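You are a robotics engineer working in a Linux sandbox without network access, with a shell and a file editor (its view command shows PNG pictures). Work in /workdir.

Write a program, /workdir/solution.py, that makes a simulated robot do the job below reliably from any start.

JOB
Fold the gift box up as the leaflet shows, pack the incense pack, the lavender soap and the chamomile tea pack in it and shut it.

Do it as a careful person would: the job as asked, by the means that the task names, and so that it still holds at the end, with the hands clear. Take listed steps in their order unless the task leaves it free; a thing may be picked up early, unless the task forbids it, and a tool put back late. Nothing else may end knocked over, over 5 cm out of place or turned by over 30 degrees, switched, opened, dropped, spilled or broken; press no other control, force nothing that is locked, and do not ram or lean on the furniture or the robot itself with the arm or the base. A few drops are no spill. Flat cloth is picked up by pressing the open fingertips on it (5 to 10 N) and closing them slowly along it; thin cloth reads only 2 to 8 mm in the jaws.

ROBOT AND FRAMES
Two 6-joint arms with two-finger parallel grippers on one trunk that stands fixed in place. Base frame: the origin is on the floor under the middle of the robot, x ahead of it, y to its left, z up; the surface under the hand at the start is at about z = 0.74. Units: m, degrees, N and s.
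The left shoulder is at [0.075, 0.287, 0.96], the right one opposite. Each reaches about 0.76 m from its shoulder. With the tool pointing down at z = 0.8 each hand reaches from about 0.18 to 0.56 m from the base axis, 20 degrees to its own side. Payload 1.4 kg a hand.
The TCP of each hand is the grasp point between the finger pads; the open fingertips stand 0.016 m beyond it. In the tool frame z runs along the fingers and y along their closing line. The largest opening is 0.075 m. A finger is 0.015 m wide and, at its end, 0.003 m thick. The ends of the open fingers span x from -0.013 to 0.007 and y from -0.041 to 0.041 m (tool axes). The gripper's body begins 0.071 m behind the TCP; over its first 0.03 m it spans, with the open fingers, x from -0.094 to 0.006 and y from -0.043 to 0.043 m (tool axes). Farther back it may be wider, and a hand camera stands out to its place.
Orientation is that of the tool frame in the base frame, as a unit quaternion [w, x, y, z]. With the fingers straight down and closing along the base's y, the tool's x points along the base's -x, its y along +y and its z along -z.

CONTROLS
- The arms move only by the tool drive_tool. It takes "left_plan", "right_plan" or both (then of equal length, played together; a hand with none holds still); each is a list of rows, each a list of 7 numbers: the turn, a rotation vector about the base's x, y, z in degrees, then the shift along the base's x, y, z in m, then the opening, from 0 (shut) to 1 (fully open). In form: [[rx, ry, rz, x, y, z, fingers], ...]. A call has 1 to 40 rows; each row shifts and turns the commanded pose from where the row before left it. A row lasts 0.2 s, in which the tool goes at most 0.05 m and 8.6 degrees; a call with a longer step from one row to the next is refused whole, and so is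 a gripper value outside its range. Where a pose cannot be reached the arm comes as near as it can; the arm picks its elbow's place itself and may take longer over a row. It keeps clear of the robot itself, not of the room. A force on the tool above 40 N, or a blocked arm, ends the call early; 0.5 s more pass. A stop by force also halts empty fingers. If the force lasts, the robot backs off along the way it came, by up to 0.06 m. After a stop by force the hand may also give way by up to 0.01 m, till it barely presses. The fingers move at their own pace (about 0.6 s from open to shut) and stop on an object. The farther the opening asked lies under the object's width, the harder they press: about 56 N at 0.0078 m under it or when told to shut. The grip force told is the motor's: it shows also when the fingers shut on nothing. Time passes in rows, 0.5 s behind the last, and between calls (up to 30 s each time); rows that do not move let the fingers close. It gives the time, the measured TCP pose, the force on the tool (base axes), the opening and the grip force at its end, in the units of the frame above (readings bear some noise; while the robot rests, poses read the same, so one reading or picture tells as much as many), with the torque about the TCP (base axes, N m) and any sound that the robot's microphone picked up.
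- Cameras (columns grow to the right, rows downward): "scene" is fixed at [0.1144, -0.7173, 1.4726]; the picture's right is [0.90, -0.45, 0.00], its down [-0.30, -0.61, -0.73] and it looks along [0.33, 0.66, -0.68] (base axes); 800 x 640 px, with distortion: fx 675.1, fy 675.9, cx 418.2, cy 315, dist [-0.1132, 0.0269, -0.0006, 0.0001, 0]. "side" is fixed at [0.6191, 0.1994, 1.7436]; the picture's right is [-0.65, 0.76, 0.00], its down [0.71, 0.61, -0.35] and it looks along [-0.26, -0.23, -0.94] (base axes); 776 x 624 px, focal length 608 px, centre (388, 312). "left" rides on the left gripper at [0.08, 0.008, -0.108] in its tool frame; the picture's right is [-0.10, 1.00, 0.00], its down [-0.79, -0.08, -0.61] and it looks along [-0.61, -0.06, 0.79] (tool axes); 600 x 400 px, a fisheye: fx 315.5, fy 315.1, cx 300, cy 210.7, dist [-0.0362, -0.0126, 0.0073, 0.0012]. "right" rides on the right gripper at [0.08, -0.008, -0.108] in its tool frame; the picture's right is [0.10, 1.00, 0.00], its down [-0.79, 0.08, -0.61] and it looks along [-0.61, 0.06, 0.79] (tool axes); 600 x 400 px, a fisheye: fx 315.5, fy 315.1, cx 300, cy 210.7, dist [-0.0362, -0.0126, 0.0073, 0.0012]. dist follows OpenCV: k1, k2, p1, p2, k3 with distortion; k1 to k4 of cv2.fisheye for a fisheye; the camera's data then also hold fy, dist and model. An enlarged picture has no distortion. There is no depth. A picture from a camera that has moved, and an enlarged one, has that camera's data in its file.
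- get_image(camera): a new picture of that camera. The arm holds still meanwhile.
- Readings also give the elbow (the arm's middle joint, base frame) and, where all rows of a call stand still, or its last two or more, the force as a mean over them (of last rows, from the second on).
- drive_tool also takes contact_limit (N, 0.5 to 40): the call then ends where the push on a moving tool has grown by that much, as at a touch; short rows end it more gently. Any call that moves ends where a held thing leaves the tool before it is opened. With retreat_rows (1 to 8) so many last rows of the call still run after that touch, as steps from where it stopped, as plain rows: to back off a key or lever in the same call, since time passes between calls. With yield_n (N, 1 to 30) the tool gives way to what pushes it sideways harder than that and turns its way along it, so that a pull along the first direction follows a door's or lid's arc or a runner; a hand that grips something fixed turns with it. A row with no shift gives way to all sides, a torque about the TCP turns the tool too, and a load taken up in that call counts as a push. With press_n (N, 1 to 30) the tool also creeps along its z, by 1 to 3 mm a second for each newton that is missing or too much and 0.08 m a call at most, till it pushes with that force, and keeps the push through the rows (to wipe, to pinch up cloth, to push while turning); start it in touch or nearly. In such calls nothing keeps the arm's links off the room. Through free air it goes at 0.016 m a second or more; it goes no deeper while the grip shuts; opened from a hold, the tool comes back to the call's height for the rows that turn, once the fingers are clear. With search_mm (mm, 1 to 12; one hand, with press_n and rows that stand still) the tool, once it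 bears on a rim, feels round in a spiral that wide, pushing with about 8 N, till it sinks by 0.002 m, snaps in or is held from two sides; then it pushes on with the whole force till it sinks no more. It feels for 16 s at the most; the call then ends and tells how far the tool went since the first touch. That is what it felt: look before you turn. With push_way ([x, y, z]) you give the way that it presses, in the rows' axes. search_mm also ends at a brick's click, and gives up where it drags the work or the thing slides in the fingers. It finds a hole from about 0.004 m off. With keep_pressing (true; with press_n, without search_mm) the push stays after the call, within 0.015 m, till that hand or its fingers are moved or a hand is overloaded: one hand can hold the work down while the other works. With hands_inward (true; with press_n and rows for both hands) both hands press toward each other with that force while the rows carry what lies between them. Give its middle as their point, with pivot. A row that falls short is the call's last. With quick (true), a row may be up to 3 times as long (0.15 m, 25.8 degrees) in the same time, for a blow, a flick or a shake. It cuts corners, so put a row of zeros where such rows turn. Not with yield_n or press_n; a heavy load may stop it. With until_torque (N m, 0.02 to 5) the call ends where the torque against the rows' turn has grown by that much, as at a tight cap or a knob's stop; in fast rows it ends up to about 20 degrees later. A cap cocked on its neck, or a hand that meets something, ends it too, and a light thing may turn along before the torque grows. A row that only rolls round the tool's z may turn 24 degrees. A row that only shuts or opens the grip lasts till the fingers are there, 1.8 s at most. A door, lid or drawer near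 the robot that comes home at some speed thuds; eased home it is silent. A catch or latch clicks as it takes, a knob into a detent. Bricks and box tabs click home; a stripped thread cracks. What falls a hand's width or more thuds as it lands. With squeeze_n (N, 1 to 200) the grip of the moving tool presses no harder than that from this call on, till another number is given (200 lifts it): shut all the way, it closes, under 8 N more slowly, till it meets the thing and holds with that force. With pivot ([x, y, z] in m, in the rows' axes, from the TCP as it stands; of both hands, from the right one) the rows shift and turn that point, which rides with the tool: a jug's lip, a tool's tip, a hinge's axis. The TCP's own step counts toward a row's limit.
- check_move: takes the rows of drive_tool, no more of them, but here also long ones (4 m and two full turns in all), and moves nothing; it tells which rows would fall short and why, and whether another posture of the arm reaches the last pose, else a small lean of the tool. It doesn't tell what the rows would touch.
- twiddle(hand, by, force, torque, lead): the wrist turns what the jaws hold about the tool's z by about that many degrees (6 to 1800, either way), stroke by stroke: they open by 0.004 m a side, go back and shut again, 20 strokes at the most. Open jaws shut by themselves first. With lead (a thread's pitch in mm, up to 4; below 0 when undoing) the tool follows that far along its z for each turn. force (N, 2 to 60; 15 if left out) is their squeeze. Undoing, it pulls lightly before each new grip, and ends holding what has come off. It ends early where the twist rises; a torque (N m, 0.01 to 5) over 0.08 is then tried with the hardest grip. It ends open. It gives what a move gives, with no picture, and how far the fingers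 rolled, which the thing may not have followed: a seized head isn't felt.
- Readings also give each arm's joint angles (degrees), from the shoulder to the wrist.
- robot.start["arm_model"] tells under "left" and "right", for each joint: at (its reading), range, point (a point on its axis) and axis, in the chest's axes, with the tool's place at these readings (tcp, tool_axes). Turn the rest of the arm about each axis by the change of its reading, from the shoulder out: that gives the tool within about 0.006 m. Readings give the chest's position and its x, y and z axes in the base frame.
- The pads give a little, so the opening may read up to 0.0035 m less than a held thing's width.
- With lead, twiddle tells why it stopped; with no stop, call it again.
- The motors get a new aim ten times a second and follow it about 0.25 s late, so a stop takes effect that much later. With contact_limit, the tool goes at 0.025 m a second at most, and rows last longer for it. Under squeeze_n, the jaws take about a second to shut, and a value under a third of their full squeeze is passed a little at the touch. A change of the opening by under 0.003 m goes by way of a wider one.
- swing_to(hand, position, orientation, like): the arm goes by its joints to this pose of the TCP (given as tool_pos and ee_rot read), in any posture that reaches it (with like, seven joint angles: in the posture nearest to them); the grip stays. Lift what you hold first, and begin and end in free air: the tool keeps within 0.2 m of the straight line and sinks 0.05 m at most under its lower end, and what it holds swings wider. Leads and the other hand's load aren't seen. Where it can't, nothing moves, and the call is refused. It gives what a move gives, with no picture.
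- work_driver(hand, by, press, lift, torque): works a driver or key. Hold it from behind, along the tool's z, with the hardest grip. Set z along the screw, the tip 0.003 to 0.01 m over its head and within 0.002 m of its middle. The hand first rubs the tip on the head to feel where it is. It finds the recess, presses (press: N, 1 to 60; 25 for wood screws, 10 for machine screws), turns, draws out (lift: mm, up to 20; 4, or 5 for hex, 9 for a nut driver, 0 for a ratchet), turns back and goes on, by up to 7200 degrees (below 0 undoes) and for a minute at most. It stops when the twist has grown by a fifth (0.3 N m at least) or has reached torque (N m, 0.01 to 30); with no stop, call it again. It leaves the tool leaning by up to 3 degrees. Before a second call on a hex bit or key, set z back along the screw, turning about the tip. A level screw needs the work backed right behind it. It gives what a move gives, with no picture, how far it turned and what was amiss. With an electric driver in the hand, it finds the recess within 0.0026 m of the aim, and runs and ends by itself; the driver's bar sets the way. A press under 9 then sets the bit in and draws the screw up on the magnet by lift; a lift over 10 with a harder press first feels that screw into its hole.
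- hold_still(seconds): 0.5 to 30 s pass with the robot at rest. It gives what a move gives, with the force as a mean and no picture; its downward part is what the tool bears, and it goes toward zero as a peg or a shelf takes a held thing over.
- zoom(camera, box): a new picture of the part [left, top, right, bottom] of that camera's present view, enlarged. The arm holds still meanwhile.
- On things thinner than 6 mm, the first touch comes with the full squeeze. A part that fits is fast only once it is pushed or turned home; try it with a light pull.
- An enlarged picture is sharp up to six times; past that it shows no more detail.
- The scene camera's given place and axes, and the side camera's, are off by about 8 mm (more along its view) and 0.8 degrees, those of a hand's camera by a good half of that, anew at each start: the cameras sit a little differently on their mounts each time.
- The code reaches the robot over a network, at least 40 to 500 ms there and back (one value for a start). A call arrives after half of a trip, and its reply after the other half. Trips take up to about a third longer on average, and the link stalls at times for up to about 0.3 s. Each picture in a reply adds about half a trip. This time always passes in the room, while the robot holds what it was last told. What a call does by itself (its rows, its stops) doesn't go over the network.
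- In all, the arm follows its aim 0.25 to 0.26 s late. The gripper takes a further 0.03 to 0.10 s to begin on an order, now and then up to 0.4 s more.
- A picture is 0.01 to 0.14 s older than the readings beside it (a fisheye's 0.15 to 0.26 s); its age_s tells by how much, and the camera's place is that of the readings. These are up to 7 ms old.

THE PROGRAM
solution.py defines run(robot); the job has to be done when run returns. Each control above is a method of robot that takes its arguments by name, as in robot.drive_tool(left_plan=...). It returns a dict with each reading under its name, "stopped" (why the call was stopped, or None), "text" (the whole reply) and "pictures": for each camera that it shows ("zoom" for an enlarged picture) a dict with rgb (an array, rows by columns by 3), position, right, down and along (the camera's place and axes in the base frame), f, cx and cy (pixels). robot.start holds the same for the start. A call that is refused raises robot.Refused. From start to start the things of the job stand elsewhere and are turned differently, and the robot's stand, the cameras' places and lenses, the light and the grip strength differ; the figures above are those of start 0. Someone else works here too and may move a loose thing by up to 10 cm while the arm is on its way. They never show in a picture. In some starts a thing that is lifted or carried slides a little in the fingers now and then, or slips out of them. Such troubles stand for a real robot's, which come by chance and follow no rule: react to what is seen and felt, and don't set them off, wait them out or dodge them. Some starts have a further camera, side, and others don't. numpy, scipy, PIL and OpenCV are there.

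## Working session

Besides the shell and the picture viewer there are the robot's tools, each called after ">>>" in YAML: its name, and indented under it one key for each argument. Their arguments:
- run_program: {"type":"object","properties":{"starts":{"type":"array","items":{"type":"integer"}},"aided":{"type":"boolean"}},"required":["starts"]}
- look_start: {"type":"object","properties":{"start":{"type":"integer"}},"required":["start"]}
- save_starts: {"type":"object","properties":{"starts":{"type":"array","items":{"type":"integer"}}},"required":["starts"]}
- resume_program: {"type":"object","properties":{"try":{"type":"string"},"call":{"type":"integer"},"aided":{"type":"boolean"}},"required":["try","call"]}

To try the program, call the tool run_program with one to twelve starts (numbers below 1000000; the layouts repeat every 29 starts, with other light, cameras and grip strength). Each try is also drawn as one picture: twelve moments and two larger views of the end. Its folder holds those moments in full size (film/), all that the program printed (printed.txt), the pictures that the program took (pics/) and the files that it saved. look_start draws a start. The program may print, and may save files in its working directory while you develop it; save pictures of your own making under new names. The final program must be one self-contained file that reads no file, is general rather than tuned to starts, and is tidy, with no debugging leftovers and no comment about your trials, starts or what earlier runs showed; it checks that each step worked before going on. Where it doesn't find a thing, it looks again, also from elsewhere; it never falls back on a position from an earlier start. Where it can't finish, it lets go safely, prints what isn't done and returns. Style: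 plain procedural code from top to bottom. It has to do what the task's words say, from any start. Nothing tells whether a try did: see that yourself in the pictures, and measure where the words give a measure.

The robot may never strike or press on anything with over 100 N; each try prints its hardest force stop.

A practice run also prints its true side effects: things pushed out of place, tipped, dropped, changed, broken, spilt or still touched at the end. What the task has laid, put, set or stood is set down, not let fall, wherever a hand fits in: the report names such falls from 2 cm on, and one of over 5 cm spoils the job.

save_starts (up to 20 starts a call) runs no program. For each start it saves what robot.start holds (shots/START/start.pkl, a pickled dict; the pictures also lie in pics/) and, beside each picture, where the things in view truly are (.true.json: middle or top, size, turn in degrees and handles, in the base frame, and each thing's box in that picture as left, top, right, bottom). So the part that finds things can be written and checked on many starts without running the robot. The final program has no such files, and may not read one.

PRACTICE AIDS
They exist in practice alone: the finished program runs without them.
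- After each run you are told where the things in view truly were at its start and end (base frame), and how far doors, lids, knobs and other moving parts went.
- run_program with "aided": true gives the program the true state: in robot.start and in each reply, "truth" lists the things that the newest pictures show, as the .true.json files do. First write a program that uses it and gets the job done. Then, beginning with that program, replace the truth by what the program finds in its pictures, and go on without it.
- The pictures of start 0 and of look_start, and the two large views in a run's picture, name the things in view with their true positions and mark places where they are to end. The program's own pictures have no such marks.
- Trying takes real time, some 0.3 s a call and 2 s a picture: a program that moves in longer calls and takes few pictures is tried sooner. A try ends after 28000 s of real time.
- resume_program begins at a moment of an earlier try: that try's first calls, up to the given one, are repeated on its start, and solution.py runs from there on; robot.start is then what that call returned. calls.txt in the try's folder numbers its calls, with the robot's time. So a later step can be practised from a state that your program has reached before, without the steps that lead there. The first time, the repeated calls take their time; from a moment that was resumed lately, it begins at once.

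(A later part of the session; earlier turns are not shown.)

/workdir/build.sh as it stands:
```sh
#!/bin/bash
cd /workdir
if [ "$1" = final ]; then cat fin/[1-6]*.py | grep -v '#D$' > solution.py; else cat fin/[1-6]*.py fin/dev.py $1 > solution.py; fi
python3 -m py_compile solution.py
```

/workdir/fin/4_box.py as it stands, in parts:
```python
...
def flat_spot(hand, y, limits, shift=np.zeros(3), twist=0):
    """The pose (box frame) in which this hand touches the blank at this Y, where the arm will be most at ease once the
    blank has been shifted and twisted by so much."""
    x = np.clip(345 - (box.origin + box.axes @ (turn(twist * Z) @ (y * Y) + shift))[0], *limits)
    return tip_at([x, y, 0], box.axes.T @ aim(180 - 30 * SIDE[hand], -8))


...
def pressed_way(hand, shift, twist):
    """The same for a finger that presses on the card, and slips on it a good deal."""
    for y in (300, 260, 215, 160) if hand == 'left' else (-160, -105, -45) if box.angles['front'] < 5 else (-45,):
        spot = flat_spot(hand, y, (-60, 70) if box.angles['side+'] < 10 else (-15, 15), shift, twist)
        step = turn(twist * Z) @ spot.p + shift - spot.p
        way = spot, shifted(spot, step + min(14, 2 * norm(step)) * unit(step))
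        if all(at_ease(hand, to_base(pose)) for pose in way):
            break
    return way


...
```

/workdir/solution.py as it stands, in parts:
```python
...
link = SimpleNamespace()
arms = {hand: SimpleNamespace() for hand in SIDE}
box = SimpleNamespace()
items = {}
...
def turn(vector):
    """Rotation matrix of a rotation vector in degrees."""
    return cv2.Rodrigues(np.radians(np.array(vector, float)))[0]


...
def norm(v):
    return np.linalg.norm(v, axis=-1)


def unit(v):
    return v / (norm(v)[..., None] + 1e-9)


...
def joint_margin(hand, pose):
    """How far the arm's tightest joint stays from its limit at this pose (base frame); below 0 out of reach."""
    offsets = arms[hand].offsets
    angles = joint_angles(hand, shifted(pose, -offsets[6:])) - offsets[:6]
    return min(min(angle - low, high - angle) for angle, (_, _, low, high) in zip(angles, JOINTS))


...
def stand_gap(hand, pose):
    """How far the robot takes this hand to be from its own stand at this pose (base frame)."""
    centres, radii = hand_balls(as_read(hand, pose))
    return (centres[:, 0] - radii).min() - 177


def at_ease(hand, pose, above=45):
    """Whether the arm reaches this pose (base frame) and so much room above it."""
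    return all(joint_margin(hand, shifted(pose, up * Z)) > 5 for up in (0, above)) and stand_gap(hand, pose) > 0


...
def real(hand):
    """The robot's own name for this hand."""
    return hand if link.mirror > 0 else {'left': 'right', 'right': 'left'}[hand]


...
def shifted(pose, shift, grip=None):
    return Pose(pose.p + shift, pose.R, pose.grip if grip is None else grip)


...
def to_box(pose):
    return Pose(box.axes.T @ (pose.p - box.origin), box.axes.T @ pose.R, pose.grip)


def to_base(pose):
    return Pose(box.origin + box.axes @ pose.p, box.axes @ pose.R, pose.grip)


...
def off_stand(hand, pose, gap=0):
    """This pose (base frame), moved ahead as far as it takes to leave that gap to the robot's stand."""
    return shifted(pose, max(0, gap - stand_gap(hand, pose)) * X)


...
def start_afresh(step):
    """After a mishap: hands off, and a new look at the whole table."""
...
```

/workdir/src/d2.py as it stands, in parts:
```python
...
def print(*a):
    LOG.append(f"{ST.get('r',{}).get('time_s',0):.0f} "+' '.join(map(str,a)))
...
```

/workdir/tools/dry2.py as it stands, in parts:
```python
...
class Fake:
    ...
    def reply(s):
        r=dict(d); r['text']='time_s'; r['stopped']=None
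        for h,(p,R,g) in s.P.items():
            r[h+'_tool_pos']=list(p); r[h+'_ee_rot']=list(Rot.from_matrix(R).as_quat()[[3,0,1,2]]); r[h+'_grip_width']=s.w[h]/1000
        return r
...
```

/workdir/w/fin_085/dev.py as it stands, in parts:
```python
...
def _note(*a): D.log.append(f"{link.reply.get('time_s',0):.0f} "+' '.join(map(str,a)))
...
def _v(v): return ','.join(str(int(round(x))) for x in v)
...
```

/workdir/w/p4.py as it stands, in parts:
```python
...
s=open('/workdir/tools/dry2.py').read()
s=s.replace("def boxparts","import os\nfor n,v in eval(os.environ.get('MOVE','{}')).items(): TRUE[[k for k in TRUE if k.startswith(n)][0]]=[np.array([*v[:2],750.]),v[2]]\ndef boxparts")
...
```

```bash
cd /workdir && cat w/x_cal.py; grep -n "def stand_gap" -A14 solution.py; grep -n "def at_ease" -A8 solution.py; grep -n "def hand_balls" -A12 solution.py; grep -n "def joint_margin" -A10 solution.py; grep -n "STAND" solution.py; grep -n "def drag_stroke" -A16 fin/4_box.py
cat > w/x_drag.py <<'E'


_drive=drive
def drive(paths, jolts=0, **options):
    ends={h:p[-1] for h,p in paths.items() if p}
    try: _drive(paths, jolts, **options)
    except Mishap:
        for h,e in ends.items():
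            _note('FAILED PATH',h,'goal',_v(e.p),'x',e.R[:,0].round(2).tolist(),'z',e.R[:,2].round(2).tolist(),'read',_v(arms[h].read.p),'gap',round(stand_gap(h,e)),'margin',round(joint_margin(h,e)),'q',link.reply[real(h)+'_joint angles'])
        _note(link.reply['text'][:600].replace('\n',' / '))
        raise
class Done(Exception): pass
def pinch_ear(s): raise Done
_carry=carry_out
def carry_out(title,step,*a):
    if step is not fold_side: return _carry(title,step,*a)
    for link.attempt in range(2):
        try:
            if link.attempt: start_afresh(step)
            step(*a)
        except Mishap as m: print(title,m); _note('MISHAP',m)
    raise Done
_run2=run
def run(robot):
    try: _run2(robot)
    except Done: print('stopped early',link.attempt)
E
./build.sh w/x_drag.py
```

```text
_co=carry_out
def carry_out(title,*a):
    if title.startswith('fold the far side'): return False
    return _co(title,*a)
195:def stand_gap(hand, pose):
196-    """How far the robot takes this hand to be from its own stand at this pose (base frame)."""
197-    centres, radii = hand_balls(as_read(hand, pose))
198-    return (centres[:, 0] - radii).min() - 177
199-
200-
201-def at_ease(hand, pose, above=45):
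202-    """Whether the arm reaches this pose (base frame) and so much room above it."""
203-    return all(joint_margin(hand, shifted(pose, up * Z)) > 5 for up in (0, above)) and stand_gap(hand, pose) > 0
204-
205-
206-# ---------------------------------------------------------------- reading pictures
207-
208-# log(red / green) and log(blue / green), in deep shadow, in fair light and overexposed: at these levels of green
209-LEVELS = (30, 100, 250)
201:def at_ease(hand, pose, above=45):
202-    """Whether the arm reaches this pose (base frame) and so much room above it."""
203-    return all(joint_margin(hand, shifted(pose, up * Z)) > 5 for up in (0, above)) and stand_gap(hand, pose) > 0
204-
205-
206-# ---------------------------------------------------------------- reading pictures
207-
208-# log(red / green) and log(blue / green), in deep shadow, in fair light and overexposed: at these levels of green
209-LEVELS = (30, 100, 250)
188:def hand_balls(pose):
189-    """The hand's bulk as balls round the camera, the motor, the fingers and their sliders: their centres and radii."""
190-    fingers = [(x, s * (y + pose.grip / 2), z, 14) for s in (1, -1) for x, y, z in ((-12, -5, -5), (-84, 10, -58), (-7, 10, -62))]
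191-    balls = np.array([(82, 0, -120, 30), (-44, 0, -100, 45), *fingers])
192-    return pose.p + balls[:, :3] @ pose.R.T, balls[:, 3]
193-
194-
195-def stand_gap(hand, pose):
196-    """How far the robot takes this hand to be from its own stand at this pose (base frame)."""
197-    centres, radii = hand_balls(as_read(hand, pose))
198-    return (centres[:, 0] - radii).min() - 177
199-
200-
181:def joint_margin(hand, pose):
182-    """How far the arm's tightest joint stays from its limit at this pose (base frame); below 0 out of reach."""
183-    offsets = arms[hand].offsets
184-    angles = joint_angles(hand, shifted(pose, -offsets[6:])) - offsets[:6]
185-    return min(min(angle - low, high - angle) for angle, (_, _, low, high) in zip(angles, JOINTS))
186-
187-
188-def hand_balls(pose):
189-    """The hand's bulk as balls round the camera, the motor, the fingers and their sliders: their centres and radii."""
190-    fingers = [(x, s * (y + pose.grip / 2), z, 14) for s in (1, -1) for x, y, z in ((-12, -5, -5), (-84, 10, -58), (-7, 10, -62))]
191-    balls = np.array([(82, 0, -120, 30), (-44, 0, -100, 45), *fingers])
121:def drag_stroke(shift, twist, by_edge):
122-    ways = {hand: way for hand in SIDE if by_edge and (way := hooked_way(hand, shift, twist))}
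123-    ways = ways or {hand: pressed_way(hand, shift, twist) for hand in SIDE}
124-    link.note('drag', shift[:2], round(twist), [(h[0], _v(tip_of(way[0])), round(heading(way[0].R[:, 0])), _v(way[0].R[:, 2] * 10)) for h, way in ways.items()])  #D
125-    move(**{hand: [shifted(start, 80 * Z), shifted(start, 12 * Z)] for hand, (start, _) in ways.items()}, spin=8)
126-    for stage, speed in ((0, 8), (1, 10)):
127-        move(**{hand: [shifted(way[stage], -(1 + sink(hand, way[stage].p, 4)) * Z)] for hand, way in ways.items()}, speed=speed)
128-        [dev_state(f'  s{stage}', hand) for hand in ways]  #D
129-    lags = {hand: (tip_of(end) - tip_of(measured(hand))) * [1, 1, 0] for hand, (_, end) in ways.items()}
130-    move(**{hand: [shifted(commanded(hand), 0.8 * lag)] for hand, lag in lags.items()}, speed=6)
131-    [dev_state(f'  s2 {_v(tip_of(ways[hand][1]))}', hand) for hand in ways]  #D
132-    box.origin, box.axes = box.origin + box.axes @ shift, box.axes @ turn(twist * Z)
133-    move(**{hand: [shifted(measured(hand), up * Z, 0) for up in (5, 80)] for hand in ways}, speed=15)
134-
135-
136-def drag_box(x, y, yaw, near, judge='right'):
137-    """Slides the blank to this place with both hands, stroke by stroke, till the `judge` hand finds it near enough.
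```

>>> run_program:
  starts: [429]
  aided: true

```text
start 429: the program ran to its end; ended at 266 s after 163 calls; force stops 0; side effects: none; picture: runs/087_start429/film.png
truly, at the start (base frame, m): gift box middle [0.269, -0.062, 0.741], turned 2.0 degrees; incense pack middle [0.452, -0.314, 0.75], turned -166.0 degrees; gift box inside top [0.269, -0.06, 0.743], turned 2.0 degrees; lavender soap middle [0.555, 0.333, 0.75], turned 156.0 degrees; chamomile tea pack middle [0.348, 0.349, 0.75], turned 85.0 degrees; gift box front wall middle [0.272, -0.168, 0.741], turned to -0.0 degrees (shut 90.0, open 0.0); gift box left side middle [0.153, -0.065, 0.741], turned to 0.0 degrees (shut 90.0, open 0.0); gift box wall top middle [0.273, -0.195, 0.741], turned to -0.0 degrees (shut 90.0, open 0.0); gift box right side middle [0.385, -0.059, 0.741], turned to 0.0 degrees (shut 90.0, open 0.0); gift box back wall middle [0.266, 0.044, 0.741], turned to -0.0 degrees (shut 90.0, open 0.0); gift box lid middle [0.263, 0.144, 0.741], turned to 0.0 degrees (shut 90.0, open 0.0); gift box left front ear middle [0.156, -0.173, 0.741], turned to -0.0 degrees (shut 90.0, open 0.0); gift box inner wall middle [0.273, -0.222, 0.741], turned to 0.0 degrees (shut 90.0, open 0.0); gift box right lid wing middle [0.368, 0.15, 0.741], turned to 0.0 degrees (shut 90.0, open 0.0); gift box right front ear middle [0.387, -0.166, 0.741], turned to -0.0 degrees (shut 90.0, open 0.0); gift box left back ear middle [0.151, 0.04, 0.741], turned to 0.0 degrees (shut 90.0, open 0.0)
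truly, at the end (base frame, m): gift box middle [0.339, -0.081, 0.742], turned 17.0 degrees; incense pack middle [0.586, -0.372, 0.75], turned 172.0 degrees; gift box inside top [0.339, -0.08, 0.743], turned 17.0 degrees; lavender soap middle [0.555, 0.333, 0.75], turned 156.0 degrees; chamomile tea pack middle [0.344, 0.368, 0.75], turned 14.0 degrees; gift box inner wall middle [0.387, -0.234, 0.741], turned to 0.0 degrees (shut 90.0, open 0.0); gift box wall top middle [0.379, -0.208, 0.741], turned to -0.0 degrees (shut 90.0, open 0.0); gift box back wall middle [0.308, 0.02, 0.741], turned to 0.0 degrees (shut 90.0, open 0.0); gift box front wall middle [0.371, -0.182, 0.742], turned to -0.0 degrees (shut 90.0, open 0.0); gift box right front ear middle [0.482, -0.15, 0.742], turned to 0.0 degrees (shut 90.0, open 0.0); gift box lid middle [0.278, 0.116, 0.741], turned to -0.0 degrees (shut 90.0, open 0.0); gift box right back ear middle [0.418, 0.053, 0.742], turned to 0.0 degrees (shut 90.0, open 0.0); gift box right lid wing middle [0.378, 0.15, 0.742], turned to 0.1 degrees (shut 90.0, open 0.0); gift box left back ear middle [0.198, -0.015, 0.742], turned to 0.2 degrees (shut 90.0, open 0.0); gift box left lid wing middle [0.176, 0.087, 0.742], turned to 0.1 degrees (shut 90.0, open 0.0); gift box right side middle [0.45, -0.047, 0.742], turned to 0.1 degrees (shut 90.0, open 0.0)
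truly, parts that move: gift box front wall turns from 90 (shut) to 0 (open) degrees: -0 at the start, -0 to -0 on the way, -0 at the end; gift box left side turns from 90 (shut) to 0 (open) degrees: 0 at the start, 0 to 0.1 on the way, 0.1 at the end; gift box wall top turns from 90 (shut) to 0 (open) degrees: -0 at the start, -0 to -0 on the way, -0 at the end; gift box right side turns from 90 (shut) to 0 (open) degrees: 0 at the start, 0 to 0.1 on the way, 0.1 at the end; gift box back wall turns from 90 (shut) to 0 (open) degrees: -0 at the start, -0 to -0 on the way, 0 at the end; gift box lid turns from 90 (shut) to 0 (open) degrees: 0 at the start, 0 to 0 on the way, -0 at the end; gift box left front ear turns from 90 (shut) to 0 (open) degrees: -0 at the start, -0 to 0.1 on the way, 0.1 at the end; gift box inner wall turns from 90 (shut) to 0 (open) degrees: 0 at the start, 0 to 0 on the way, 0 at the end
fold the far side up the arm cannot follow its path
stopped early 1
```

```bash
cd /workdir && cp w/solution_086.py solution.py && awk '$1>=160' runs/087_start429/log.txt | cut -c1-700; sed -n '/^def as_read/,/^def /p' solution.py
```

```text
167 look#27 l n150 b0.00 d 1,1,-1 t 0,0,0 lag -1,-3,3 est 264,-62,1 true 269,-62,2
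172 look#28 r n148 b0.00 d -1,-1,0 t 0,0,0 lag 1,0,1 est 263,-63,1 true 269,-62,2
172 drag [ 74.7 -28.7] 13 [('l', '70,300,0', 149, '1,-1,-10'), ('r', '-5,-45,0', -151, '1,1,-10')]
175 >> right(row 1: the arm would meet the robot's body; short by 0.007 m and 0.0 degrees)
176 >> right(row 1: the arm would meet the robot's body; short by 0.015 m and 1.0 degrees)
177 >> right(row 1: the arm would meet the robot's body; short by 0.015 m and 1.0 degrees)
178 >> right(row 1: the arm would meet the robot's body; short by 0.015 m and 1.0 degrees)
178 FAILED PATH left goal 328,236,753 x [-0.88, 0.45, -0.18] z [0.15, -0.11, -0.98] read 328,236,760 gap 29 margin 40 q [13.2, 22.5, 0.0, 133.6, 13.8, 86.2, -13.8]
178 FAILED PATH right goal 260,-99,752 x [-0.88, -0.45, -0.18] z [0.14, 0.11, -0.98] read 261,-98,768 gap -38 margin 42 q [43.1, 21.8, 0.0, 131.9, 15.4, 90.7, 15.5]
178 time_s: 178.3 / left_tool_pos: [0.3282, 0.2363, 0.7599] / left_ee_rot: [0.089, 0.235, 0.967, -0.033] / left_force: [-0.5, -1.4, 2.5] / left_ft_torque: [0.07, -0.01, 0.03] / left_grip_width: 0.0001 / left_gripper_force: 41.4 / left_joint angles: [13.2, 22.5, 0.0, 133.6, 13.8, 86.2, -13.8] / left_elbow: [0.1782, 0.2717, 1.2055] / right_tool_pos: [0.2612, -0.0983, 0.7679] / right_ee_rot: [0.086, -0.237, 0.967, 0.041] / right_force: [-0.5, -0.5, 0.3] / right_ft_torque: [0.02, 0.01, -0.03] / right_grip_width: 0.0 / right_gripper_force: 41.0 / right_joint angles: [43.1, 21.8, 0.0, 131.9, 15.4, 90.7, 15.5] / right_elbow: [0.1449, -
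178 MISHAP the arm cannot follow its path
203 find_box [792, 791] est 262,-62,1 true 269,-62,2
209 look#33 r n117 b0.00 d -3,1,0 t 0,0,0 lag 0,-3,-2 est 262,-62,1 true 269,-62,2
219 look#34 l n135 b0.00 d -1,1,-1 t 0,0,0 lag -1,0,0 side+1(0) ear+0(0) rear+-1(0) est 265,-62,1 true 269,-62,2
225 look#35 l n148 b0.00 d 1,1,0 t 0,0,0 lag -3,1,3 est 265,-62,1 true 269,-62,2
230 look#36 r n148 b0.00 d 0,-2,0 t 0,0,0 lag 1,1,4 est 263,-63,1 true 269,-62,2
230 drag [ 74.7 -28.5] 13 [('l', '70,300,0', 149, '1,-1,-10'), ('r', '-5,-45,0', -151, '1,1,-10')]
233 >> right(row 1: the arm would meet the robot's body; short by 0.004 m and 0.0 degrees)
234 >> right(row 1: the arm would meet the robot's body; short by 0.015 m and 0.0 degrees)
234   s0 l w0.1 tip 71,302,4 e 1,1,8 F 0,-1,1 | 
234   s0 r w0.0 tip -3,-43,10 e 0,0,0 F 0,0,1 | 
238   s1 l w0.1 tip 75,270,3 e -1,4,7 F 0,0,4 | 
238   s1 r w0.0 tip 70,-72,4 e -23,6,9 F -5,1,6 | 
239   s2 76,265,0 l w0.1 tip 74,266,3 e -2,4,8 F -2,0,1 | 
239   s2 94,-78,0 r w0.0 tip 89,-78,3 e -23,5,9 F -8,0,9 | 
244 look#37 l n187 b0.00 d 8,-7,0 t 0,0,6 lag -1,0,8 est 339,-90,15 true 316,-85,9
247 look#38 r n182 b0.00 d 0,1,0 t 0,0,0 lag -6,1,-1 est 311,-87,9 true 316,-85,9
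247 drag [29.4 -8.7] 6 [('r', '-104,-165,0', 90, '-3,0,-9')]
253   s0 r w0.0 tip -103,-166,2 e 1,-1,4 F 2,-1,5 | 
256   s1 r w0.0 tip -57,-180,3 e -12,2,6 F -2,1,2 | 
257   s2 -44,-182,0 r w0.0 tip -42,-182,2 e -9,2,5 F -2,1,1 | 
261 look#39 l n175 b0.00 d 10,-11,0 t 0,0,-2 lag 0,0,6 est 341,-91,15 true 339,-81,17
266 END 163 calls {'front': 0, 'side-': 0, 'top': 0, 'side+': 0, 'back': 0, 'lid': 0, 'ear-': 0, 'inner': 0, 'wing+': 0, 'ear+': 0, 'rear-': 0, 'flap': 0, 'rear+': 0, 'wing-': 0}
def as_read(hand, pose):
    offsets = arms[hand].offsets
    return displaced(hand, shifted(pose, -offsets[6:]), -offsets[:6])


def joint_margin(hand, pose):
```

```bash
cd /workdir && python3 - <<'E'
p='fin/4_box.py'; s=open(p).read()
old='''    for y in (300, 260, 215, 160) if hand == 'left' else (-160, -105, -45) if box.angles['front'] < 5 else (-45,):
        spot = flat_spot(hand, y, (-60, 70) if box.angles['side+'] < 10 else (-15, 15), shift, twist)
        step = turn(twist * Z) @ spot.p + shift - spot.p
        way = spot, shifted(spot, step + min(14, 2 * norm(step)) * unit(step))
        if all(at_ease(hand, to_base(pose)) for pose in way):
            break
    return way
'''
new='''    def way_from(spot):
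        step = turn(twist * Z) @ spot.p + shift - spot.p
        return spot, shifted(spot, step + min(14, 2 * norm(step)) * unit(step))
    for y in (300, 260, 215, 160) if hand == 'left' else (-160, -105, -45) if box.angles['front'] < 5 else (-45,):
        start = flat_spot(hand, y, (-60, 70) if box.angles['side+'] < 10 else (-15, 15), shift, twist)
        if all(at_ease(hand, to_base(pose)) for pose in way_from(start)):
            break
    return way_from(to_box(off_stand(hand, to_base(start))))
'''
assert s.count(old)==1
open(p,'w').write(s.replace(old,new))
E
sed -n '/^def to_box/,/^def corrected/p' solution.py; ./build.sh w/x_drag.py
```

```text
def to_box(pose):
    return Pose(box.axes.T @ (pose.p - box.origin), box.axes.T @ pose.R, pose.grip)


def to_base(pose):
    return Pose(box.origin + box.axes @ pose.p, box.axes @ pose.R, pose.grip)


def corrected(hand, pose):
```

>>> run_program:
  starts: [429,23,52,424]
  aided: true

```text
start 429: the program ran to its end; ended at 210 s after 129 calls; force stops 0; side effects: none; picture: runs/088_start429/film.png
truly, at the start (base frame, m): gift box middle [0.269, -0.062, 0.741], turned 2.0 degrees; incense pack middle [0.452, -0.314, 0.75], turned -166.0 degrees; gift box inside top [0.269, -0.06, 0.743], turned 2.0 degrees; lavender soap middle [0.555, 0.333, 0.75], turned 156.0 degrees; chamomile tea pack middle [0.348, 0.349, 0.75], turned 85.0 degrees; gift box front wall middle [0.272, -0.168, 0.741], turned to -0.0 degrees (shut 90.0, open 0.0); gift box left side middle [0.153, -0.065, 0.741], turned to 0.0 degrees (shut 90.0, open 0.0); gift box wall top middle [0.273, -0.195, 0.741], turned to -0.0 degrees (shut 90.0, open 0.0); gift box right side middle [0.385, -0.059, 0.741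], turned to 0.0 degrees (shut 90.0, open 0.0); gift box back wall middle [0.266, 0.044, 0.741], turned to -0.0 degrees (shut 90.0, open 0.0); gift box lid middle [0.263, 0.144, 0.741], turned to 0.0 degrees (shut 90.0, open 0.0); gift box left front ear middle [0.156, -0.173, 0.741], turned to -0.0 degrees (shut 90.0, open 0.0); gift box inner wall middle [0.273, -0.222, 0.741], turned to 0.0 degrees (shut 90.0, open 0.0); gift box right lid wing middle [0.368, 0.15, 0.741], turned to 0.0 degrees (shut 90.0, open 0.0); gift box right front ear middle [0.387, -0.166, 0.741], turned to -0.0 degrees (shut 90.0, open 0.0); gift box left back ear middle [0.151, 0.04, 0.741], turned to 0.0 degrees (shut 90.0, open 0.0)
truly, at the end (base frame, m): gift box middle [0.341, -0.084, 0.741], turned 17.0 degrees; incense pack middle [0.585, -0.372, 0.75], turned 172.0 degrees; gift box inside top [0.341, -0.082, 0.743], turned 17.0 degrees; lavender soap middle [0.555, 0.333, 0.75], turned 156.0 degrees; chamomile tea pack middle [0.377, 0.37, 0.75], turned 12.0 degrees; gift box inner wall middle [0.388, -0.237, 0.742], turned to 0.0 degrees (shut 90.0, open 0.0); gift box wall top middle [0.38, -0.211, 0.742], turned to -0.0 degrees (shut 90.0, open 0.0); gift box back wall middle [0.31, 0.018, 0.741], turned to 0.0 degrees (shut 90.0, open 0.0); gift box front wall middle [0.372, -0.185, 0.742], turned to 0.0 degrees (shut 90.0, open 0.0); gift box right front ear middle [0.483, -0.153, 0.742], turned to 0.0 degrees (shut 90.0, open 0.0); gift box lid middle [0.281, 0.114, 0.741], turned to -0.0 degrees (shut 90.0, open 0.0); gift box right back ear middle [0.421, 0.051, 0.742], turned to 0.0 degrees (shut 90.0, open 0.0); gift box left back ear middle [0.2, -0.017, 0.742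], turned to 0.2 degrees (shut 90.0, open 0.0); gift box right lid wing middle [0.381, 0.147, 0.742], turned to 0.1 degrees (shut 90.0, open 0.0); gift box left lid wing middle [0.179, 0.086, 0.742], turned to 0.1 degrees (shut 90.0, open 0.0); gift box right side middle [0.452, -0.05, 0.742], turned to 0.0 degrees (shut 90.0, open 0.0)
truly, parts that move: gift box front wall turns from 90 (shut) to 0 (open) degrees: -0 at the start, -0 to -0 on the way, 0 at the end; gift box left side turns from 90 (shut) to 0 (open) degrees: 0 at the start, 0 to 0.1 on the way, 0.1 at the end; gift box wall top turns from 90 (shut) to 0 (open) degrees: -0 at the start, -0 to -0 on the way, -0 at the end; gift box right side turns from 90 (shut) to 0 (open) degrees: 0 at the start, 0 to 0 on the way, 0 at the end; gift box back wall turns from 90 (shut) to 0 (open) degrees: -0 at the start, -0 to -0 on the way, 0 at the end; gift box lid turns from 90 (shut) to 0 (open) degrees: 0 at the start, 0 to 0 on the way, -0 at the end; gift box left front ear turns from 90 (shut) to 0 (open) degrees: -0 at the start, -0 to -0 on the way, 0 at the end; gift box inner wall turns from 90 (shut) to 0 (open) degrees: 0 at the start, 0 to 0 on the way, 0 at the end
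stopped early 0

start 23: the program ran to its end; ended at 206 s after 130 calls; force stops 0; side effects: none; picture: runs/088_start23/film.png
truly, at the start (base frame, m): gift box middle [0.269, -0.062, 0.741], turned 2.0 degrees; incense pack middle [0.452, -0.314, 0.75], turned -166.0 degrees; gift box inside top [0.269, -0.06, 0.743], turned 2.0 degrees; lavender soap middle [0.555, 0.333, 0.75], turned 156.0 degrees; chamomile tea pack middle [0.348, 0.349, 0.75], turned 85.0 degrees; gift box right lid wing middle [0.368, 0.15, 0.741], turned to 0.0 degrees (shut 90.0, open 0.0); gift box right side middle [0.385, -0.059, 0.741], turned to 0.0 degrees (shut 90.0, open 0.0); gift box front wall middle [0.272, -0.168, 0.741], turned to -0.0 degrees (shut 90.0, open 0.0); gift box right front ear middle [0.387, -0.166, 0.741], turned to -0.0 degrees (shut 90.0, open 0.0); gift box wall top middle [0.273, -0.195, 0.741], turned to -0.0 degrees (shut 90.0, open 0.0); gift box lid middle [0.263, 0.144, 0.741], turned to 0.0 degrees (shut 90.0, open 0.0); gift box lid flap middle [0.26, 0.24, 0.741], turned to 0.0 degrees (shut 90.0, open 0.0); gift box inner wall middle [0.273, -0.222, 0.741], turned to 0.0 degrees (shut 90.0, open 0.0); gift box back wall middle [0.266, 0.044, 0.741], turned to -0.0 degrees (shut 90.0, open 0.0); gift box right back ear middle [0.381, 0.046, 0.741], turned to 0.0 degrees (shut 90.0, open 0.0); gift box left side middle [0.153, -0.065, 0.741], turned to 0.0 degrees (shut 90.0, open 0.0)
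truly, at the end (base frame, m): gift box middle [0.341, -0.086, 0.742], turned 16.0 degrees; incense pack middle [0.583, -0.37, 0.75], turned 172.0 degrees; gift box inside top [0.34, -0.085, 0.743], turned 16.0 degrees; lavender soap middle [0.555, 0.333, 0.75], turned 156.0 degrees; chamomile tea pack middle [0.374, 0.368, 0.75], turned 13.0 degrees; gift box inner wall middle [0.384, -0.24, 0.741], turned to 0.0 degrees (shut 90.0, open 0.0); gift box wall top middle [0.377, -0.214, 0.741], turned to -0.0 degrees (shut 90.0, open 0.0); gift box back wall middle [0.312, 0.016, 0.741], turned to -0.0 degrees (shut 90.0, open 0.0); gift box front wall middle [0.369, -0.188, 0.742], turned to -0.0 degrees (shut 90.0, open 0.0); gift box right front ear middle [0.481, -0.158, 0.742], turned to 0.1 degrees (shut 90.0, open 0.0); gift box lid middle [0.285, 0.112, 0.741], turned to 0.0 degrees (shut 90.0, open 0.0); gift box right back ear middle [0.423, 0.046, 0.742], turned to 0.1 degrees (shut 90.0, open 0.0); gift box left back ear middle [0.201, -0.016, 0.742], turned to 0.2 degrees (shut 90.0, open 0.0); gift box right lid wing middle [0.386, 0.144, 0.742], turned to 0.1 degrees (shut 90.0, open 0.0); gift box left lid wing middle [0.183, 0.087, 0.742], turned to 0.1 degrees (shut 90.0, open 0.0); gift box right side middle [0.452, -0.055, 0.742], turned to 0.1 degrees (shut 90.0, open 0.0)
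truly, parts that move: gift box right lid wing turns from 90 (shut) to 0 (open) degrees: 0 at the start, 0 to 0.1 on the way, 0.1 at the end; gift box right side turns from 90 (shut) to 0 (open) degrees: 0 at the start, 0 to 0.1 on the way, 0.1 at the end; gift box front wall turns from 90 (shut) to 0 (open) degrees: -0 at the start, -0 to -0 on the way, -0 at the end; gift box right front ear turns from 90 (shut) to 0 (open) degrees: -0 at the start, -0 to 0.1 on the way, 0.1 at the end; gift box wall top turns from 90 (shut) to 0 (open) degrees: -0 at the start, -0 to -0 on the way, -0 at the end; gift box lid turns from 90 (shut) to 0 (open) degrees: 0 at the start, 0 to 0 on the way, 0 at the end; gift box lid flap turns from 90 (shut) to 0 (open) degrees: 0 at the start, 0 to 0 on the way, 0 at the end; gift box inner wall turns from 90 (shut) to 0 (open) degrees: 0 at the start, 0 to 0 on the way, 0 at the end
stopped early 0

start 52: the program ran to its end; ended at 237 s after 127 calls; force stops 0; side effects: none; picture: runs/088_start52/film.png
truly, at the start (base frame, m): gift box middle [0.269, -0.062, 0.741], turned 2.0 degrees; incense pack middle [0.452, -0.314, 0.75], turned -166.0 degrees; gift box inside top [0.269, -0.06, 0.743], turned 2.0 degrees; lavender soap middle [0.555, 0.333, 0.75], turned 156.0 degrees; chamomile tea pack middle [0.348, 0.349, 0.75], turned 85.0 degrees; gift box front wall middle [0.272, -0.168, 0.741], turned to -0.0 degrees (shut 90.0, open 0.0); gift box right lid wing middle [0.368, 0.15, 0.741], turned to 0.0 degrees (shut 90.0, open 0.0); gift box wall top middle [0.273, -0.195, 0.741], turned to -0.0 degrees (shut 90.0, open 0.0); gift box right front ear middle [0.387, -0.166, 0.741], turned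 to -0.0 degrees (shut 90.0, open 0.0); gift box right side middle [0.385, -0.059, 0.741], turned to 0.0 degrees (shut 90.0, open 0.0); gift box inner wall middle [0.273, -0.222, 0.741], turned to 0.0 degrees (shut 90.0, open 0.0); gift box lid flap middle [0.26, 0.24, 0.741], turned to 0.0 degrees (shut 90.0, open 0.0); gift box lid middle [0.263, 0.144, 0.741], turned to 0.0 degrees (shut 90.0, open 0.0); gift box left front ear middle [0.156, -0.173, 0.741], turned to -0.0 degrees (shut 90.0, open 0.0); gift box left side middle [0.153, -0.065, 0.741], turned to 0.0 degrees (shut 90.0, open 0.0); gift box back wall middle [0.266, 0.044, 0.741], turned to -0.0 degrees (shut 90.0, open 0.0)
truly, at the end (base frame, m): gift box middle [0.34, -0.087, 0.741], turned 15.0 degrees; incense pack middle [0.584, -0.371, 0.75], turned 172.0 degrees; gift box inside top [0.34, -0.085, 0.743], turned 15.0 degrees; lavender soap middle [0.555, 0.333, 0.75], turned 156.0 degrees; chamomile tea pack middle [0.346, 0.368, 0.75], turned 14.0 degrees; gift box inner wall middle [0.382, -0.241, 0.741], turned to 0.0 degrees (shut 90.0, open 0.0); gift box wall top middle [0.375, -0.215, 0.741], turned to -0.0 degrees (shut 90.0, open 0.0); gift box back wall middle [0.312, 0.015, 0.741], turned to 0.0 degrees (shut 90.0, open 0.0); gift box front wall middle [0.368, -0.189, 0.742], turned to -0.0 degrees (shut 90.0, open 0.0); gift box right front ear middle [0.48, -0.16, 0.742], turned to 0.1 degrees (shut 90.0, open 0.0); gift box lid middle [0.286, 0.112, 0.741], turned to -0.0 degrees (shut 90.0, open 0.0); gift box right back ear middle [0.424, 0.045, 0.742], turned to 0.0 degrees (shut 90.0, open 0.0); gift box right lid wing middle [0.387, 0.143, 0.742], turned to 0.1 degrees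 (shut 90.0, open 0.0); gift box left back ear middle [0.201, -0.016, 0.742], turned to 0.0 degrees (shut 90.0, open 0.0); gift box left lid wing middle [0.183, 0.087, 0.742], turned to 0.1 degrees (shut 90.0, open 0.0); gift box left front ear middle [0.257, -0.221, 0.742], turned to 0.0 degrees (shut 90.0, open 0.0)
truly, parts that move: gift box front wall turns from 90 (shut) to 0 (open) degrees: -0 at the start, -0 to -0 on the way, -0 at the end; gift box right lid wing turns from 90 (shut) to 0 (open) degrees: 0 at the start, 0 to 0.1 on the way, 0.1 at the end; gift box wall top turns from 90 (shut) to 0 (open) degrees: -0 at the start, -0 to -0 on the way, -0 at the end; gift box right front ear turns from 90 (shut) to 0 (open) degrees: -0 at the start, -0 to 0.1 on the way, 0.1 at the end; gift box right side turns from 90 (shut) to 0 (open) degrees: 0 at the start, 0 to 0.1 on the way, 0.1 at the end; gift box inner wall turns from 90 (shut) to 0 (open) degrees: 0 at the start, 0 to 0 on the way, 0 at the end; gift box lid flap turns from 90 (shut) to 0 (open) degrees: 0 at the start, 0 to 0 on the way, 0 at the end; gift box lid turns from 90 (shut) to 0 (open) degrees: 0 at the start, 0 to 0 on the way, -0 at the end
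stopped early 0

start 424: the program ran to its end; ended at 228 s after 141 calls; force stops 0; side effects: none; picture: runs/088_start424/film.png
truly, at the start (base frame, m): gift box middle [0.306, -0.067, 0.741], turned -17.0 degrees; incense pack middle [0.473, -0.315, 0.75], turned 50.0 degrees; gift box inside top [0.307, -0.065, 0.743], turned -17.0 degrees; lavender soap middle [0.669, 0.239, 0.75], turned -59.0 degrees; chamomile tea pack middle [0.517, 0.336, 0.75], turned 136.0 degrees; gift box front wall middle [0.275, -0.168, 0.741], turned to -0.0 degrees (shut 90.0, open 0.0); gift box wall top middle [0.267, -0.194, 0.741], turned to -0.0 degrees (shut 90.0, open 0.0); gift box inner wall middle [0.259, -0.22, 0.741], turned to 0.0 degrees (shut 90.0, open 0.0); gift box right front ear middle [0.385, -0.203, 0.741], turned to -0.0 degrees (shut 90.0, open 0.0); gift box right side middle [0.417, -0.101, 0.741], turned to 0.0 degrees (shut 90.0, open 0.0); gift box left front ear middle [0.164, -0.136, 0.741], turned to -0.0 degrees (shut 90.0, open 0.0); gift box left side middle [0.195, -0.033, 0.741], turned to 0.0 degrees (shut 90.0, open 0.0); gift box left lid wing middle [0.267, 0.164, 0.741], turned to 0.0 degrees (shut 90.0, open 0.0); gift box back wall middle [0.337, 0.034, 0.741], turned to -0.0 degrees (shut 90.0, open 0.0); gift box lid middle [0.367, 0.131, 0.741], turned to 0.0 degrees (shut 90.0, open 0.0); gift box left back ear middle [0.227, 0.068, 0.741], turned to 0.0 degrees (shut 90.0, open 0.0)
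truly, at the end (base frame, m): gift box middle [0.335, -0.091, 0.741], turned 14.0 degrees; incense pack middle [0.491, -0.43, 0.75], turned -16.0 degrees; gift box inside top [0.334, -0.089, 0.743], turned 14.0 degrees; lavender soap middle [0.609, 0.463, 0.75], turned 13.0 degrees; chamomile tea pack middle [0.517, 0.336, 0.75], turned 136.0 degrees; gift box inner wall middle [0.373, -0.246, 0.742], turned to -0.0 degrees (shut 90.0, open 0.0); gift box wall top middle [0.366, -0.22, 0.742], turned to -0.0 degrees (shut 90.0, open 0.0); gift box front wall middle [0.36, -0.193, 0.742], turned to 0.0 degrees (shut 90.0, open 0.0); gift box back wall middle [0.309, 0.012, 0.741], turned to -0.0 degrees (shut 90.0, open 0.0); gift box right front ear middle [0.472, -0.168, 0.742], turned to 0.0 degrees (shut 90.0, open 0.0); gift box lid middle [0.286, 0.11, 0.741], turned to 0.0 degrees (shut 90.0, open 0.0); gift box right back ear middle [0.422, 0.039, 0.742], turned to 0.0 degrees (shut 90.0, open 0.0); gift box left back ear middle [0.197, -0.016, 0.742], turned to 0.0 degrees (shut 90.0, open 0.0); gift box right lid wing middle [0.387, 0.138, 0.742], turned to 0.1 degrees (shut 90.0, open 0.0); gift box left lid wing middle [0.182, 0.088, 0.742], turned to 0.1 degrees (shut 90.0, open 0.0); gift box right side middle [0.447, -0.063, 0.742], turned to 0.2 degrees (shut 90.0, open 0.0)
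truly, parts that move: gift box front wall turns from 90 (shut) to 0 (open) degrees: -0 at the start, -0 to -0 on the way, 0 at the end; gift box wall top turns from 90 (shut) to 0 (open) degrees: -0 at the start, -0 to -0 on the way, -0 at the end; gift box inner wall turns from 90 (shut) to 0 (open) degrees: 0 at the start, 0 to 0 on the way, -0 at the end; gift box right front ear turns from 90 (shut) to 0 (open) degrees: -0 at the start, -0 to -0 on the way, 0 at the end; gift box right side turns from 90 (shut) to 0 (open) degrees: 0 at the start, 0 to 0.2 on the way, 0.2 at the end; gift box left front ear turns from 90 (shut) to 0 (open) degrees: -0 at the start, -0 to -0 on the way, 0 at the end; gift box left side turns from 90 (shut) to 0 (open) degrees: 0 at the start, 0 to 0.1 on the way, 0.1 at the end; gift box left lid wing turns from 90 (shut) to 0 (open) degrees: 0 at the start, 0 to 0.1 on the way, 0.1 at the end
stopped early 0
```

```bash
cd /workdir && ./build.sh final && grep -n "dev_\|#D\|link.note\|open(\|truth" solution.py; diff w/solution_086.py solution.py; cp solution.py w/solution_089.py
```

```text
952,953c952
<     for y in (300, 260, 215, 160) if hand == 'left' else (-160, -105, -45) if box.angles['front'] < 5 else (-45,):
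<         spot = flat_spot(hand, y, (-60, 70) if box.angles['side+'] < 10 else (-15, 15), shift, twist)
---
>     def way_from(spot):
955,956c954,957
<         way = spot, shifted(spot, step + min(14, 2 * norm(step)) * unit(step))
<         if all(at_ease(hand, to_base(pose)) for pose in way):
---
>         return spot, shifted(spot, step + min(14, 2 * norm(step)) * unit(step))
>     for y in (300, 260, 215, 160) if hand == 'left' else (-160, -105, -45) if box.angles['front'] < 5 else (-45,):
>         start = flat_spot(hand, y, (-60, 70) if box.angles['side+'] < 10 else (-15, 15), shift, twist)
>         if all(at_ease(hand, to_base(pose)) for pose in way_from(start)):
958c959
<     return way
---
>     return way_from(to_box(off_stand(hand, to_base(start))))
```

>>> run_program:
  starts: [435,436,437,439,441,443,445,448,452,455,458,461]

```text
start 435: the program ran to its end; ended at 989 s after 547 calls; force stops 0; side effects: none; picture: runs/089_start435/film.png
truly, at the start (base frame, m): gift box middle [0.364, -0.056, 0.741], turned 33.0 degrees; incense pack middle [0.469, -0.406, 0.75], turned 24.0 degrees; gift box inside top [0.363, -0.055, 0.743], turned 33.0 degrees; lavender soap middle [0.507, 0.303, 0.75], turned 108.0 degrees; chamomile tea pack middle [0.577, 0.122, 0.75], turned -52.0 degrees; gift box left front ear middle [0.325, -0.209, 0.741], turned to -0.0 degrees (shut 90.0, open 0.0); gift box front wall middle [0.421, -0.145, 0.741], turned to -0.0 degrees (shut 90.0, open 0.0); gift box wall top middle [0.436, -0.168, 0.741], turned to -0.0 degrees (shut 90.0, open 0.0); gift box inner wall middle [0.451, -0.191, 0.741], turned to 0.0 degrees (shut 90.0, open 0.0); gift box left side middle [0.267, -0.119, 0.741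], turned to 0.0 degrees (shut 90.0, open 0.0); gift box right front ear middle [0.519, -0.084, 0.741], turned to -0.0 degrees (shut 90.0, open 0.0); gift box left back ear middle [0.21, -0.03, 0.741], turned to 0.0 degrees (shut 90.0, open 0.0); gift box right side middle [0.461, 0.007, 0.741], turned to 0.0 degrees (shut 90.0, open 0.0); gift box back wall middle [0.306, 0.033, 0.741], turned to -0.0 degrees (shut 90.0, open 0.0); gift box right back ear middle [0.404, 0.095, 0.741], turned to 0.0 degrees (shut 90.0, open 0.0); leaflet middle [0.683, -0.161, 0.873], turned -94.0 degrees
truly, at the end (base frame, m): gift box middle [0.377, -0.044, 0.741], turned 11.0 degrees; incense pack middle [0.368, 0.009, 0.753], turned 11.0 degrees; gift box inside top [0.377, -0.043, 0.743], turned 11.0 degrees; lavender soap middle [0.419, -0.052, 0.753], turned 101.0 degrees; chamomile tea pack middle [0.344, -0.061, 0.753], turned -80.0 degrees; gift box left front ear middle [0.331, -0.133, 0.766], turned to 89.6 degrees (shut 90.0, open 0.0); gift box wall top middle [0.392, -0.121, 0.79], turned to 80.3 degrees (shut 90.0, open 0.0); gift box front wall middle [0.393, -0.124, 0.766], turned to 89.5 degrees (shut 90.0, open 0.0); gift box inner wall middle [0.391, -0.118, 0.767], turned to 98.7 degrees (shut 90.0, open 0.0); gift box lid flap middle [0.39, -0.113, 0.764], turned to 85.2 degrees (shut 90.0, open 0.0); gift box left side middle [0.287, -0.062, 0.766], turned to 89.6 degrees (shut 90.0, open 0.0); gift box left lid wing middle [0.29, -0.056, 0.768], turned to 87.8 degrees (shut 90.0, open 0.0); gift box right front ear middle [0.453, -0.109, 0.766], turned to 89.6 degrees (shut 90.0, open 0.0); gift box lid middle [0.376, -0.037, 0.787], turned to 94.5 degrees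 (shut 90.0, open 0.0); gift box back wall middle [0.361, 0.037, 0.766], turned to 87.5 degrees (shut 90.0, open 0.0); gift box left back ear middle [0.299, 0.021, 0.766], turned to 89.4 degrees (shut 90.0, open 0.0)
truly, parts that move: gift box left front ear turns from 90 (shut) to 0 (open) degrees: -0 at the start, -28.5 to 148.4 on the way, 89.6 at the end; gift box front wall turns from 90 (shut) to 0 (open) degrees: -0 at the start, -3.7 to 90.6 on the way, 89.5 at the end; gift box wall top turns from 90 (shut) to 0 (open) degrees: -0 at the start, -0.1 to 97.9 on the way, 80.3 at the end; gift box inner wall turns from 90 (shut) to 0 (open) degrees: 0 at the start, 0 to 110.7 on the way, 98.7 at the end; gift box left side turns from 90 (shut) to 0 (open) degrees: 0 at the start, 0 to 148.4 on the way, 89.6 at the end; gift box right front ear turns from 90 (shut) to 0 (open) degrees: -0 at the start, -32.8 to 149.1 on the way, 89.6 at the end; gift box left back ear turns from 90 (shut) to 0 (open) degrees: 0 at the start, -29.1 to 148.3 on the way, 89.4 at the end; gift box right side turns from 90 (shut) to 0 (open) degrees: 0 at the start, 0 to 149.4 on the way, 89.6 at the end
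The gift box is folded, packed and shut.

start 436: the program ran to its end; ended at 1023 s after 562 calls; force stops 0; side effects: none; picture: runs/089_start436/film.png
truly, at the start (base frame, m): gift box middle [0.319, -0.168, 0.741], turned 20.0 degrees; incense pack middle [0.575, -0.393, 0.75], turned 175.0 degrees; gift box inside top [0.318, -0.167, 0.743], turned 20.0 degrees; lavender soap middle [0.322, 0.242, 0.75], turned -42.0 degrees; chamomile tea pack middle [0.468, 0.146, 0.75], turned 41.0 degrees; gift box right lid wing middle [0.345, 0.065, 0.741], turned to 0.0 degrees (shut 90.0, open 0.0); gift box lid middle [0.247, 0.025, 0.741], turned to 0.0 degrees (shut 90.0, open 0.0); gift box right back ear middle [0.391, -0.029, 0.741], turned to 0.0 degrees (shut 90.0, open 0.0); gift box lid flap middle [0.214, 0.115, 0.741], turned to 0.0 degrees (shut 90.0, open 0.0); gift box back wall middle [0.282, -0.069, 0.741], turned to -0.0 degrees (shut 90.0, open 0.0); gift box left side middle [0.21, -0.208, 0.741], turned to 0.0 degrees (shut 90.0, open 0.0); gift box left lid wing middle [0.147, -0.008, 0.741], turned to 0.0 degrees (shut 90.0, open 0.0); gift box front wall middle [0.356, -0.267, 0.741], turned to -0.0 degrees (shut 90.0, open 0.0); gift box left back ear middle [0.174, -0.11, 0.741], turned to 0.0 degrees (shut 90.0, open 0.0); gift box left front ear middle [0.248, -0.309, 0.741], turned to -0.0 degrees (shut 90.0, open 0.0); gift box right side middle [0.427, -0.128, 0.741], turned to 0.0 degrees (shut 90.0, open 0.0)
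truly, at the end (base frame, m): gift box middle [0.375, -0.05, 0.741], turned 10.0 degrees; incense pack middle [0.367, 0.002, 0.753], turned -170.0 degrees; gift box inside top [0.375, -0.048, 0.743], turned 10.0 degrees; lavender soap middle [0.416, -0.058, 0.753], turned -79.0 degrees; gift box left front ear middle [0.328, -0.138, 0.766], turned to 89.6 degrees (shut 90.0, open 0.0); gift box wall top middle [0.39, -0.127, 0.79], turned to 80.3 degrees (shut 90.0, open 0.0); gift box front wall middle [0.39, -0.13, 0.766], turned to 89.5 degrees (shut 90.0, open 0.0); gift box inner wall middle [0.389, -0.123, 0.767], turned to 98.7 degrees (shut 90.0, open 0.0); gift box lid flap middle [0.388, -0.119, 0.765], turned to 85.3 degrees (shut 90.0, open 0.0); gift box left side middle [0.285, -0.066, 0.766], turned to 89.7 degrees (shut 90.0, open 0.0); gift box left lid wing middle [0.288, -0.061, 0.768], turned to 88.4 degrees (shut 90.0, open 0.0); gift box lid middle [0.374, -0.043, 0.787], turned to 94.5 degrees (shut 90.0, open 0.0); gift box back wall middle [0.361, 0.031, 0.766], turned to 87.5 degrees (shut 90.0, open 0.0); gift box left back ear middle [0.298, 0.016, 0.766], turned to 89.4 degrees (shut 90.0, open 0.0); gift box right back ear middle [0.425, 0.039, 0.766], turned to 89.4 degrees (shut 90.0, open 0.0); gift box right lid wing middle [0.461, -0.03, 0.768], turned to 88.3 degrees (shut 90.0, open 0.0)
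truly, parts that move: gift box right lid wing turns from 90 (shut) to 0 (open) degrees: 0 at the start, -0.2 to 153.4 on the way, 88.3 at the end; gift box lid turns from 90 (shut) to 0 (open) degrees: 0 at the start, -1.1 to 94.5 on the way, 94.5 at the end; gift box right back ear turns from 90 (shut) to 0 (open) degrees: 0 at the start, -39.6 to 149.6 on the way, 89.4 at the end; gift box lid flap turns from 90 (shut) to 0 (open) degrees: 0 at the start, -17.9 to 123.8 on the way, 85.3 at the end; gift box back wall turns from 90 (shut) to 0 (open) degrees: -0 at the start, -1.6 to 90.5 on the way, 87.5 at the end; gift box left side turns from 90 (shut) to 0 (open) degrees: 0 at the start, 0 to 148 on the way, 89.7 at the end; gift box left lid wing turns from 90 (shut) to 0 (open) degrees: 0 at the start, 0 to 150.6 on the way, 88.4 at the end; gift box front wall turns from 90 (shut) to 0 (open) degrees: -0 at the start, -3.7 to 90.6 on the way, 89.5 at the end
The gift box is folded, packed and shut.

start 437: the program ran to its end; ended at 1230 s after 661 calls; force stops 0; side effects: none; picture: runs/089_start437/film.png
truly, at the start (base frame, m): gift box middle [0.264, -0.024, 0.741], turned 17.0 degrees; incense pack middle [0.617, -0.342, 0.75], turned 22.0 degrees; gift box inside top [0.263, -0.023, 0.743], turned 17.0 degrees; lavender soap middle [0.484, 0.299, 0.75], turned -2.0 degrees; chamomile tea pack middle [0.359, 0.354, 0.75], turned -130.0 degrees; gift box right back ear middle [0.343, 0.111, 0.741], turned to 0.0 degrees (shut 90.0, open 0.0); gift box right lid wing middle [0.302, 0.207, 0.741], turned to 0.0 degrees (shut 90.0, open 0.0); gift box front wall middle [0.295, -0.125, 0.741], turned to -0.0 degrees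 (shut 90.0, open 0.0); gift box back wall middle [0.232, 0.077, 0.741], turned to -0.0 degrees (shut 90.0, open 0.0); gift box wall top middle [0.304, -0.151, 0.741], turned to -0.0 degrees (shut 90.0, open 0.0); gift box lid middle [0.202, 0.173, 0.741], turned to -0.0 degrees (shut 90.0, open 0.0); gift box left side middle [0.153, -0.059, 0.741], turned to 0.0 degrees (shut 90.0, open 0.0); gift box left front ear middle [0.186, -0.161, 0.741], turned to -0.0 degrees (shut 90.0, open 0.0); gift box inner wall middle [0.312, -0.177, 0.741], turned to -0.0 degrees (shut 90.0, open 0.0); gift box right side middle [0.374, 0.01, 0.741], turned to 0.0 degrees (shut 90.0, open 0.0); gift box right front ear middle [0.406, -0.092, 0.741], turned to -0.0 degrees (shut 90.0, open 0.0)
truly, at the end (base frame, m): gift box middle [0.373, -0.046, 0.741], turned 12.0 degrees; incense pack middle [0.366, 0.008, 0.753], turned 12.0 degrees; gift box inside top [0.373, -0.045, 0.743], turned 12.0 degrees; lavender soap middle [0.415, -0.053, 0.753], turned -78.0 degrees; chamomile tea pack middle [0.34, -0.07, 0.753], turned 103.0 degrees; gift box left front ear middle [0.329, -0.136, 0.766], turned to 89.6 degrees (shut 90.0, open 0.0); gift box wall top middle [0.39, -0.123, 0.79], turned to 83.3 degrees (shut 90.0, open 0.0); gift box front wall middle [0.39, -0.126, 0.766], turned to 89.4 degrees (shut 90.0, open 0.0); gift box inner wall middle [0.389, -0.119, 0.767], turned to 95.8 degrees (shut 90.0, open 0.0); gift box lid flap middle [0.388, -0.115, 0.763], turned to 84.8 degrees (shut 90.0, open 0.0); gift box left side middle [0.284, -0.065, 0.766], turned to 90.0 degrees (shut 90.0, open 0.0); gift box left lid wing middle [0.287, -0.06, 0.768], turned to 89.0 degrees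 (shut 90.0, open 0.0); gift box right front ear middle [0.451, -0.11, 0.766], turned to 89.6 degrees (shut 90.0, open 0.0); gift box lid middle [0.372, -0.039, 0.786], turned to 94.9 degrees (shut 90.0, open 0.0); gift box back wall middle [0.356, 0.034, 0.766], turned to 87.5 degrees (shut 90.0, open 0.0); gift box left back ear middle [0.294, 0.017, 0.765], turned to 89.4 degrees (shut 90.0, open 0.0)
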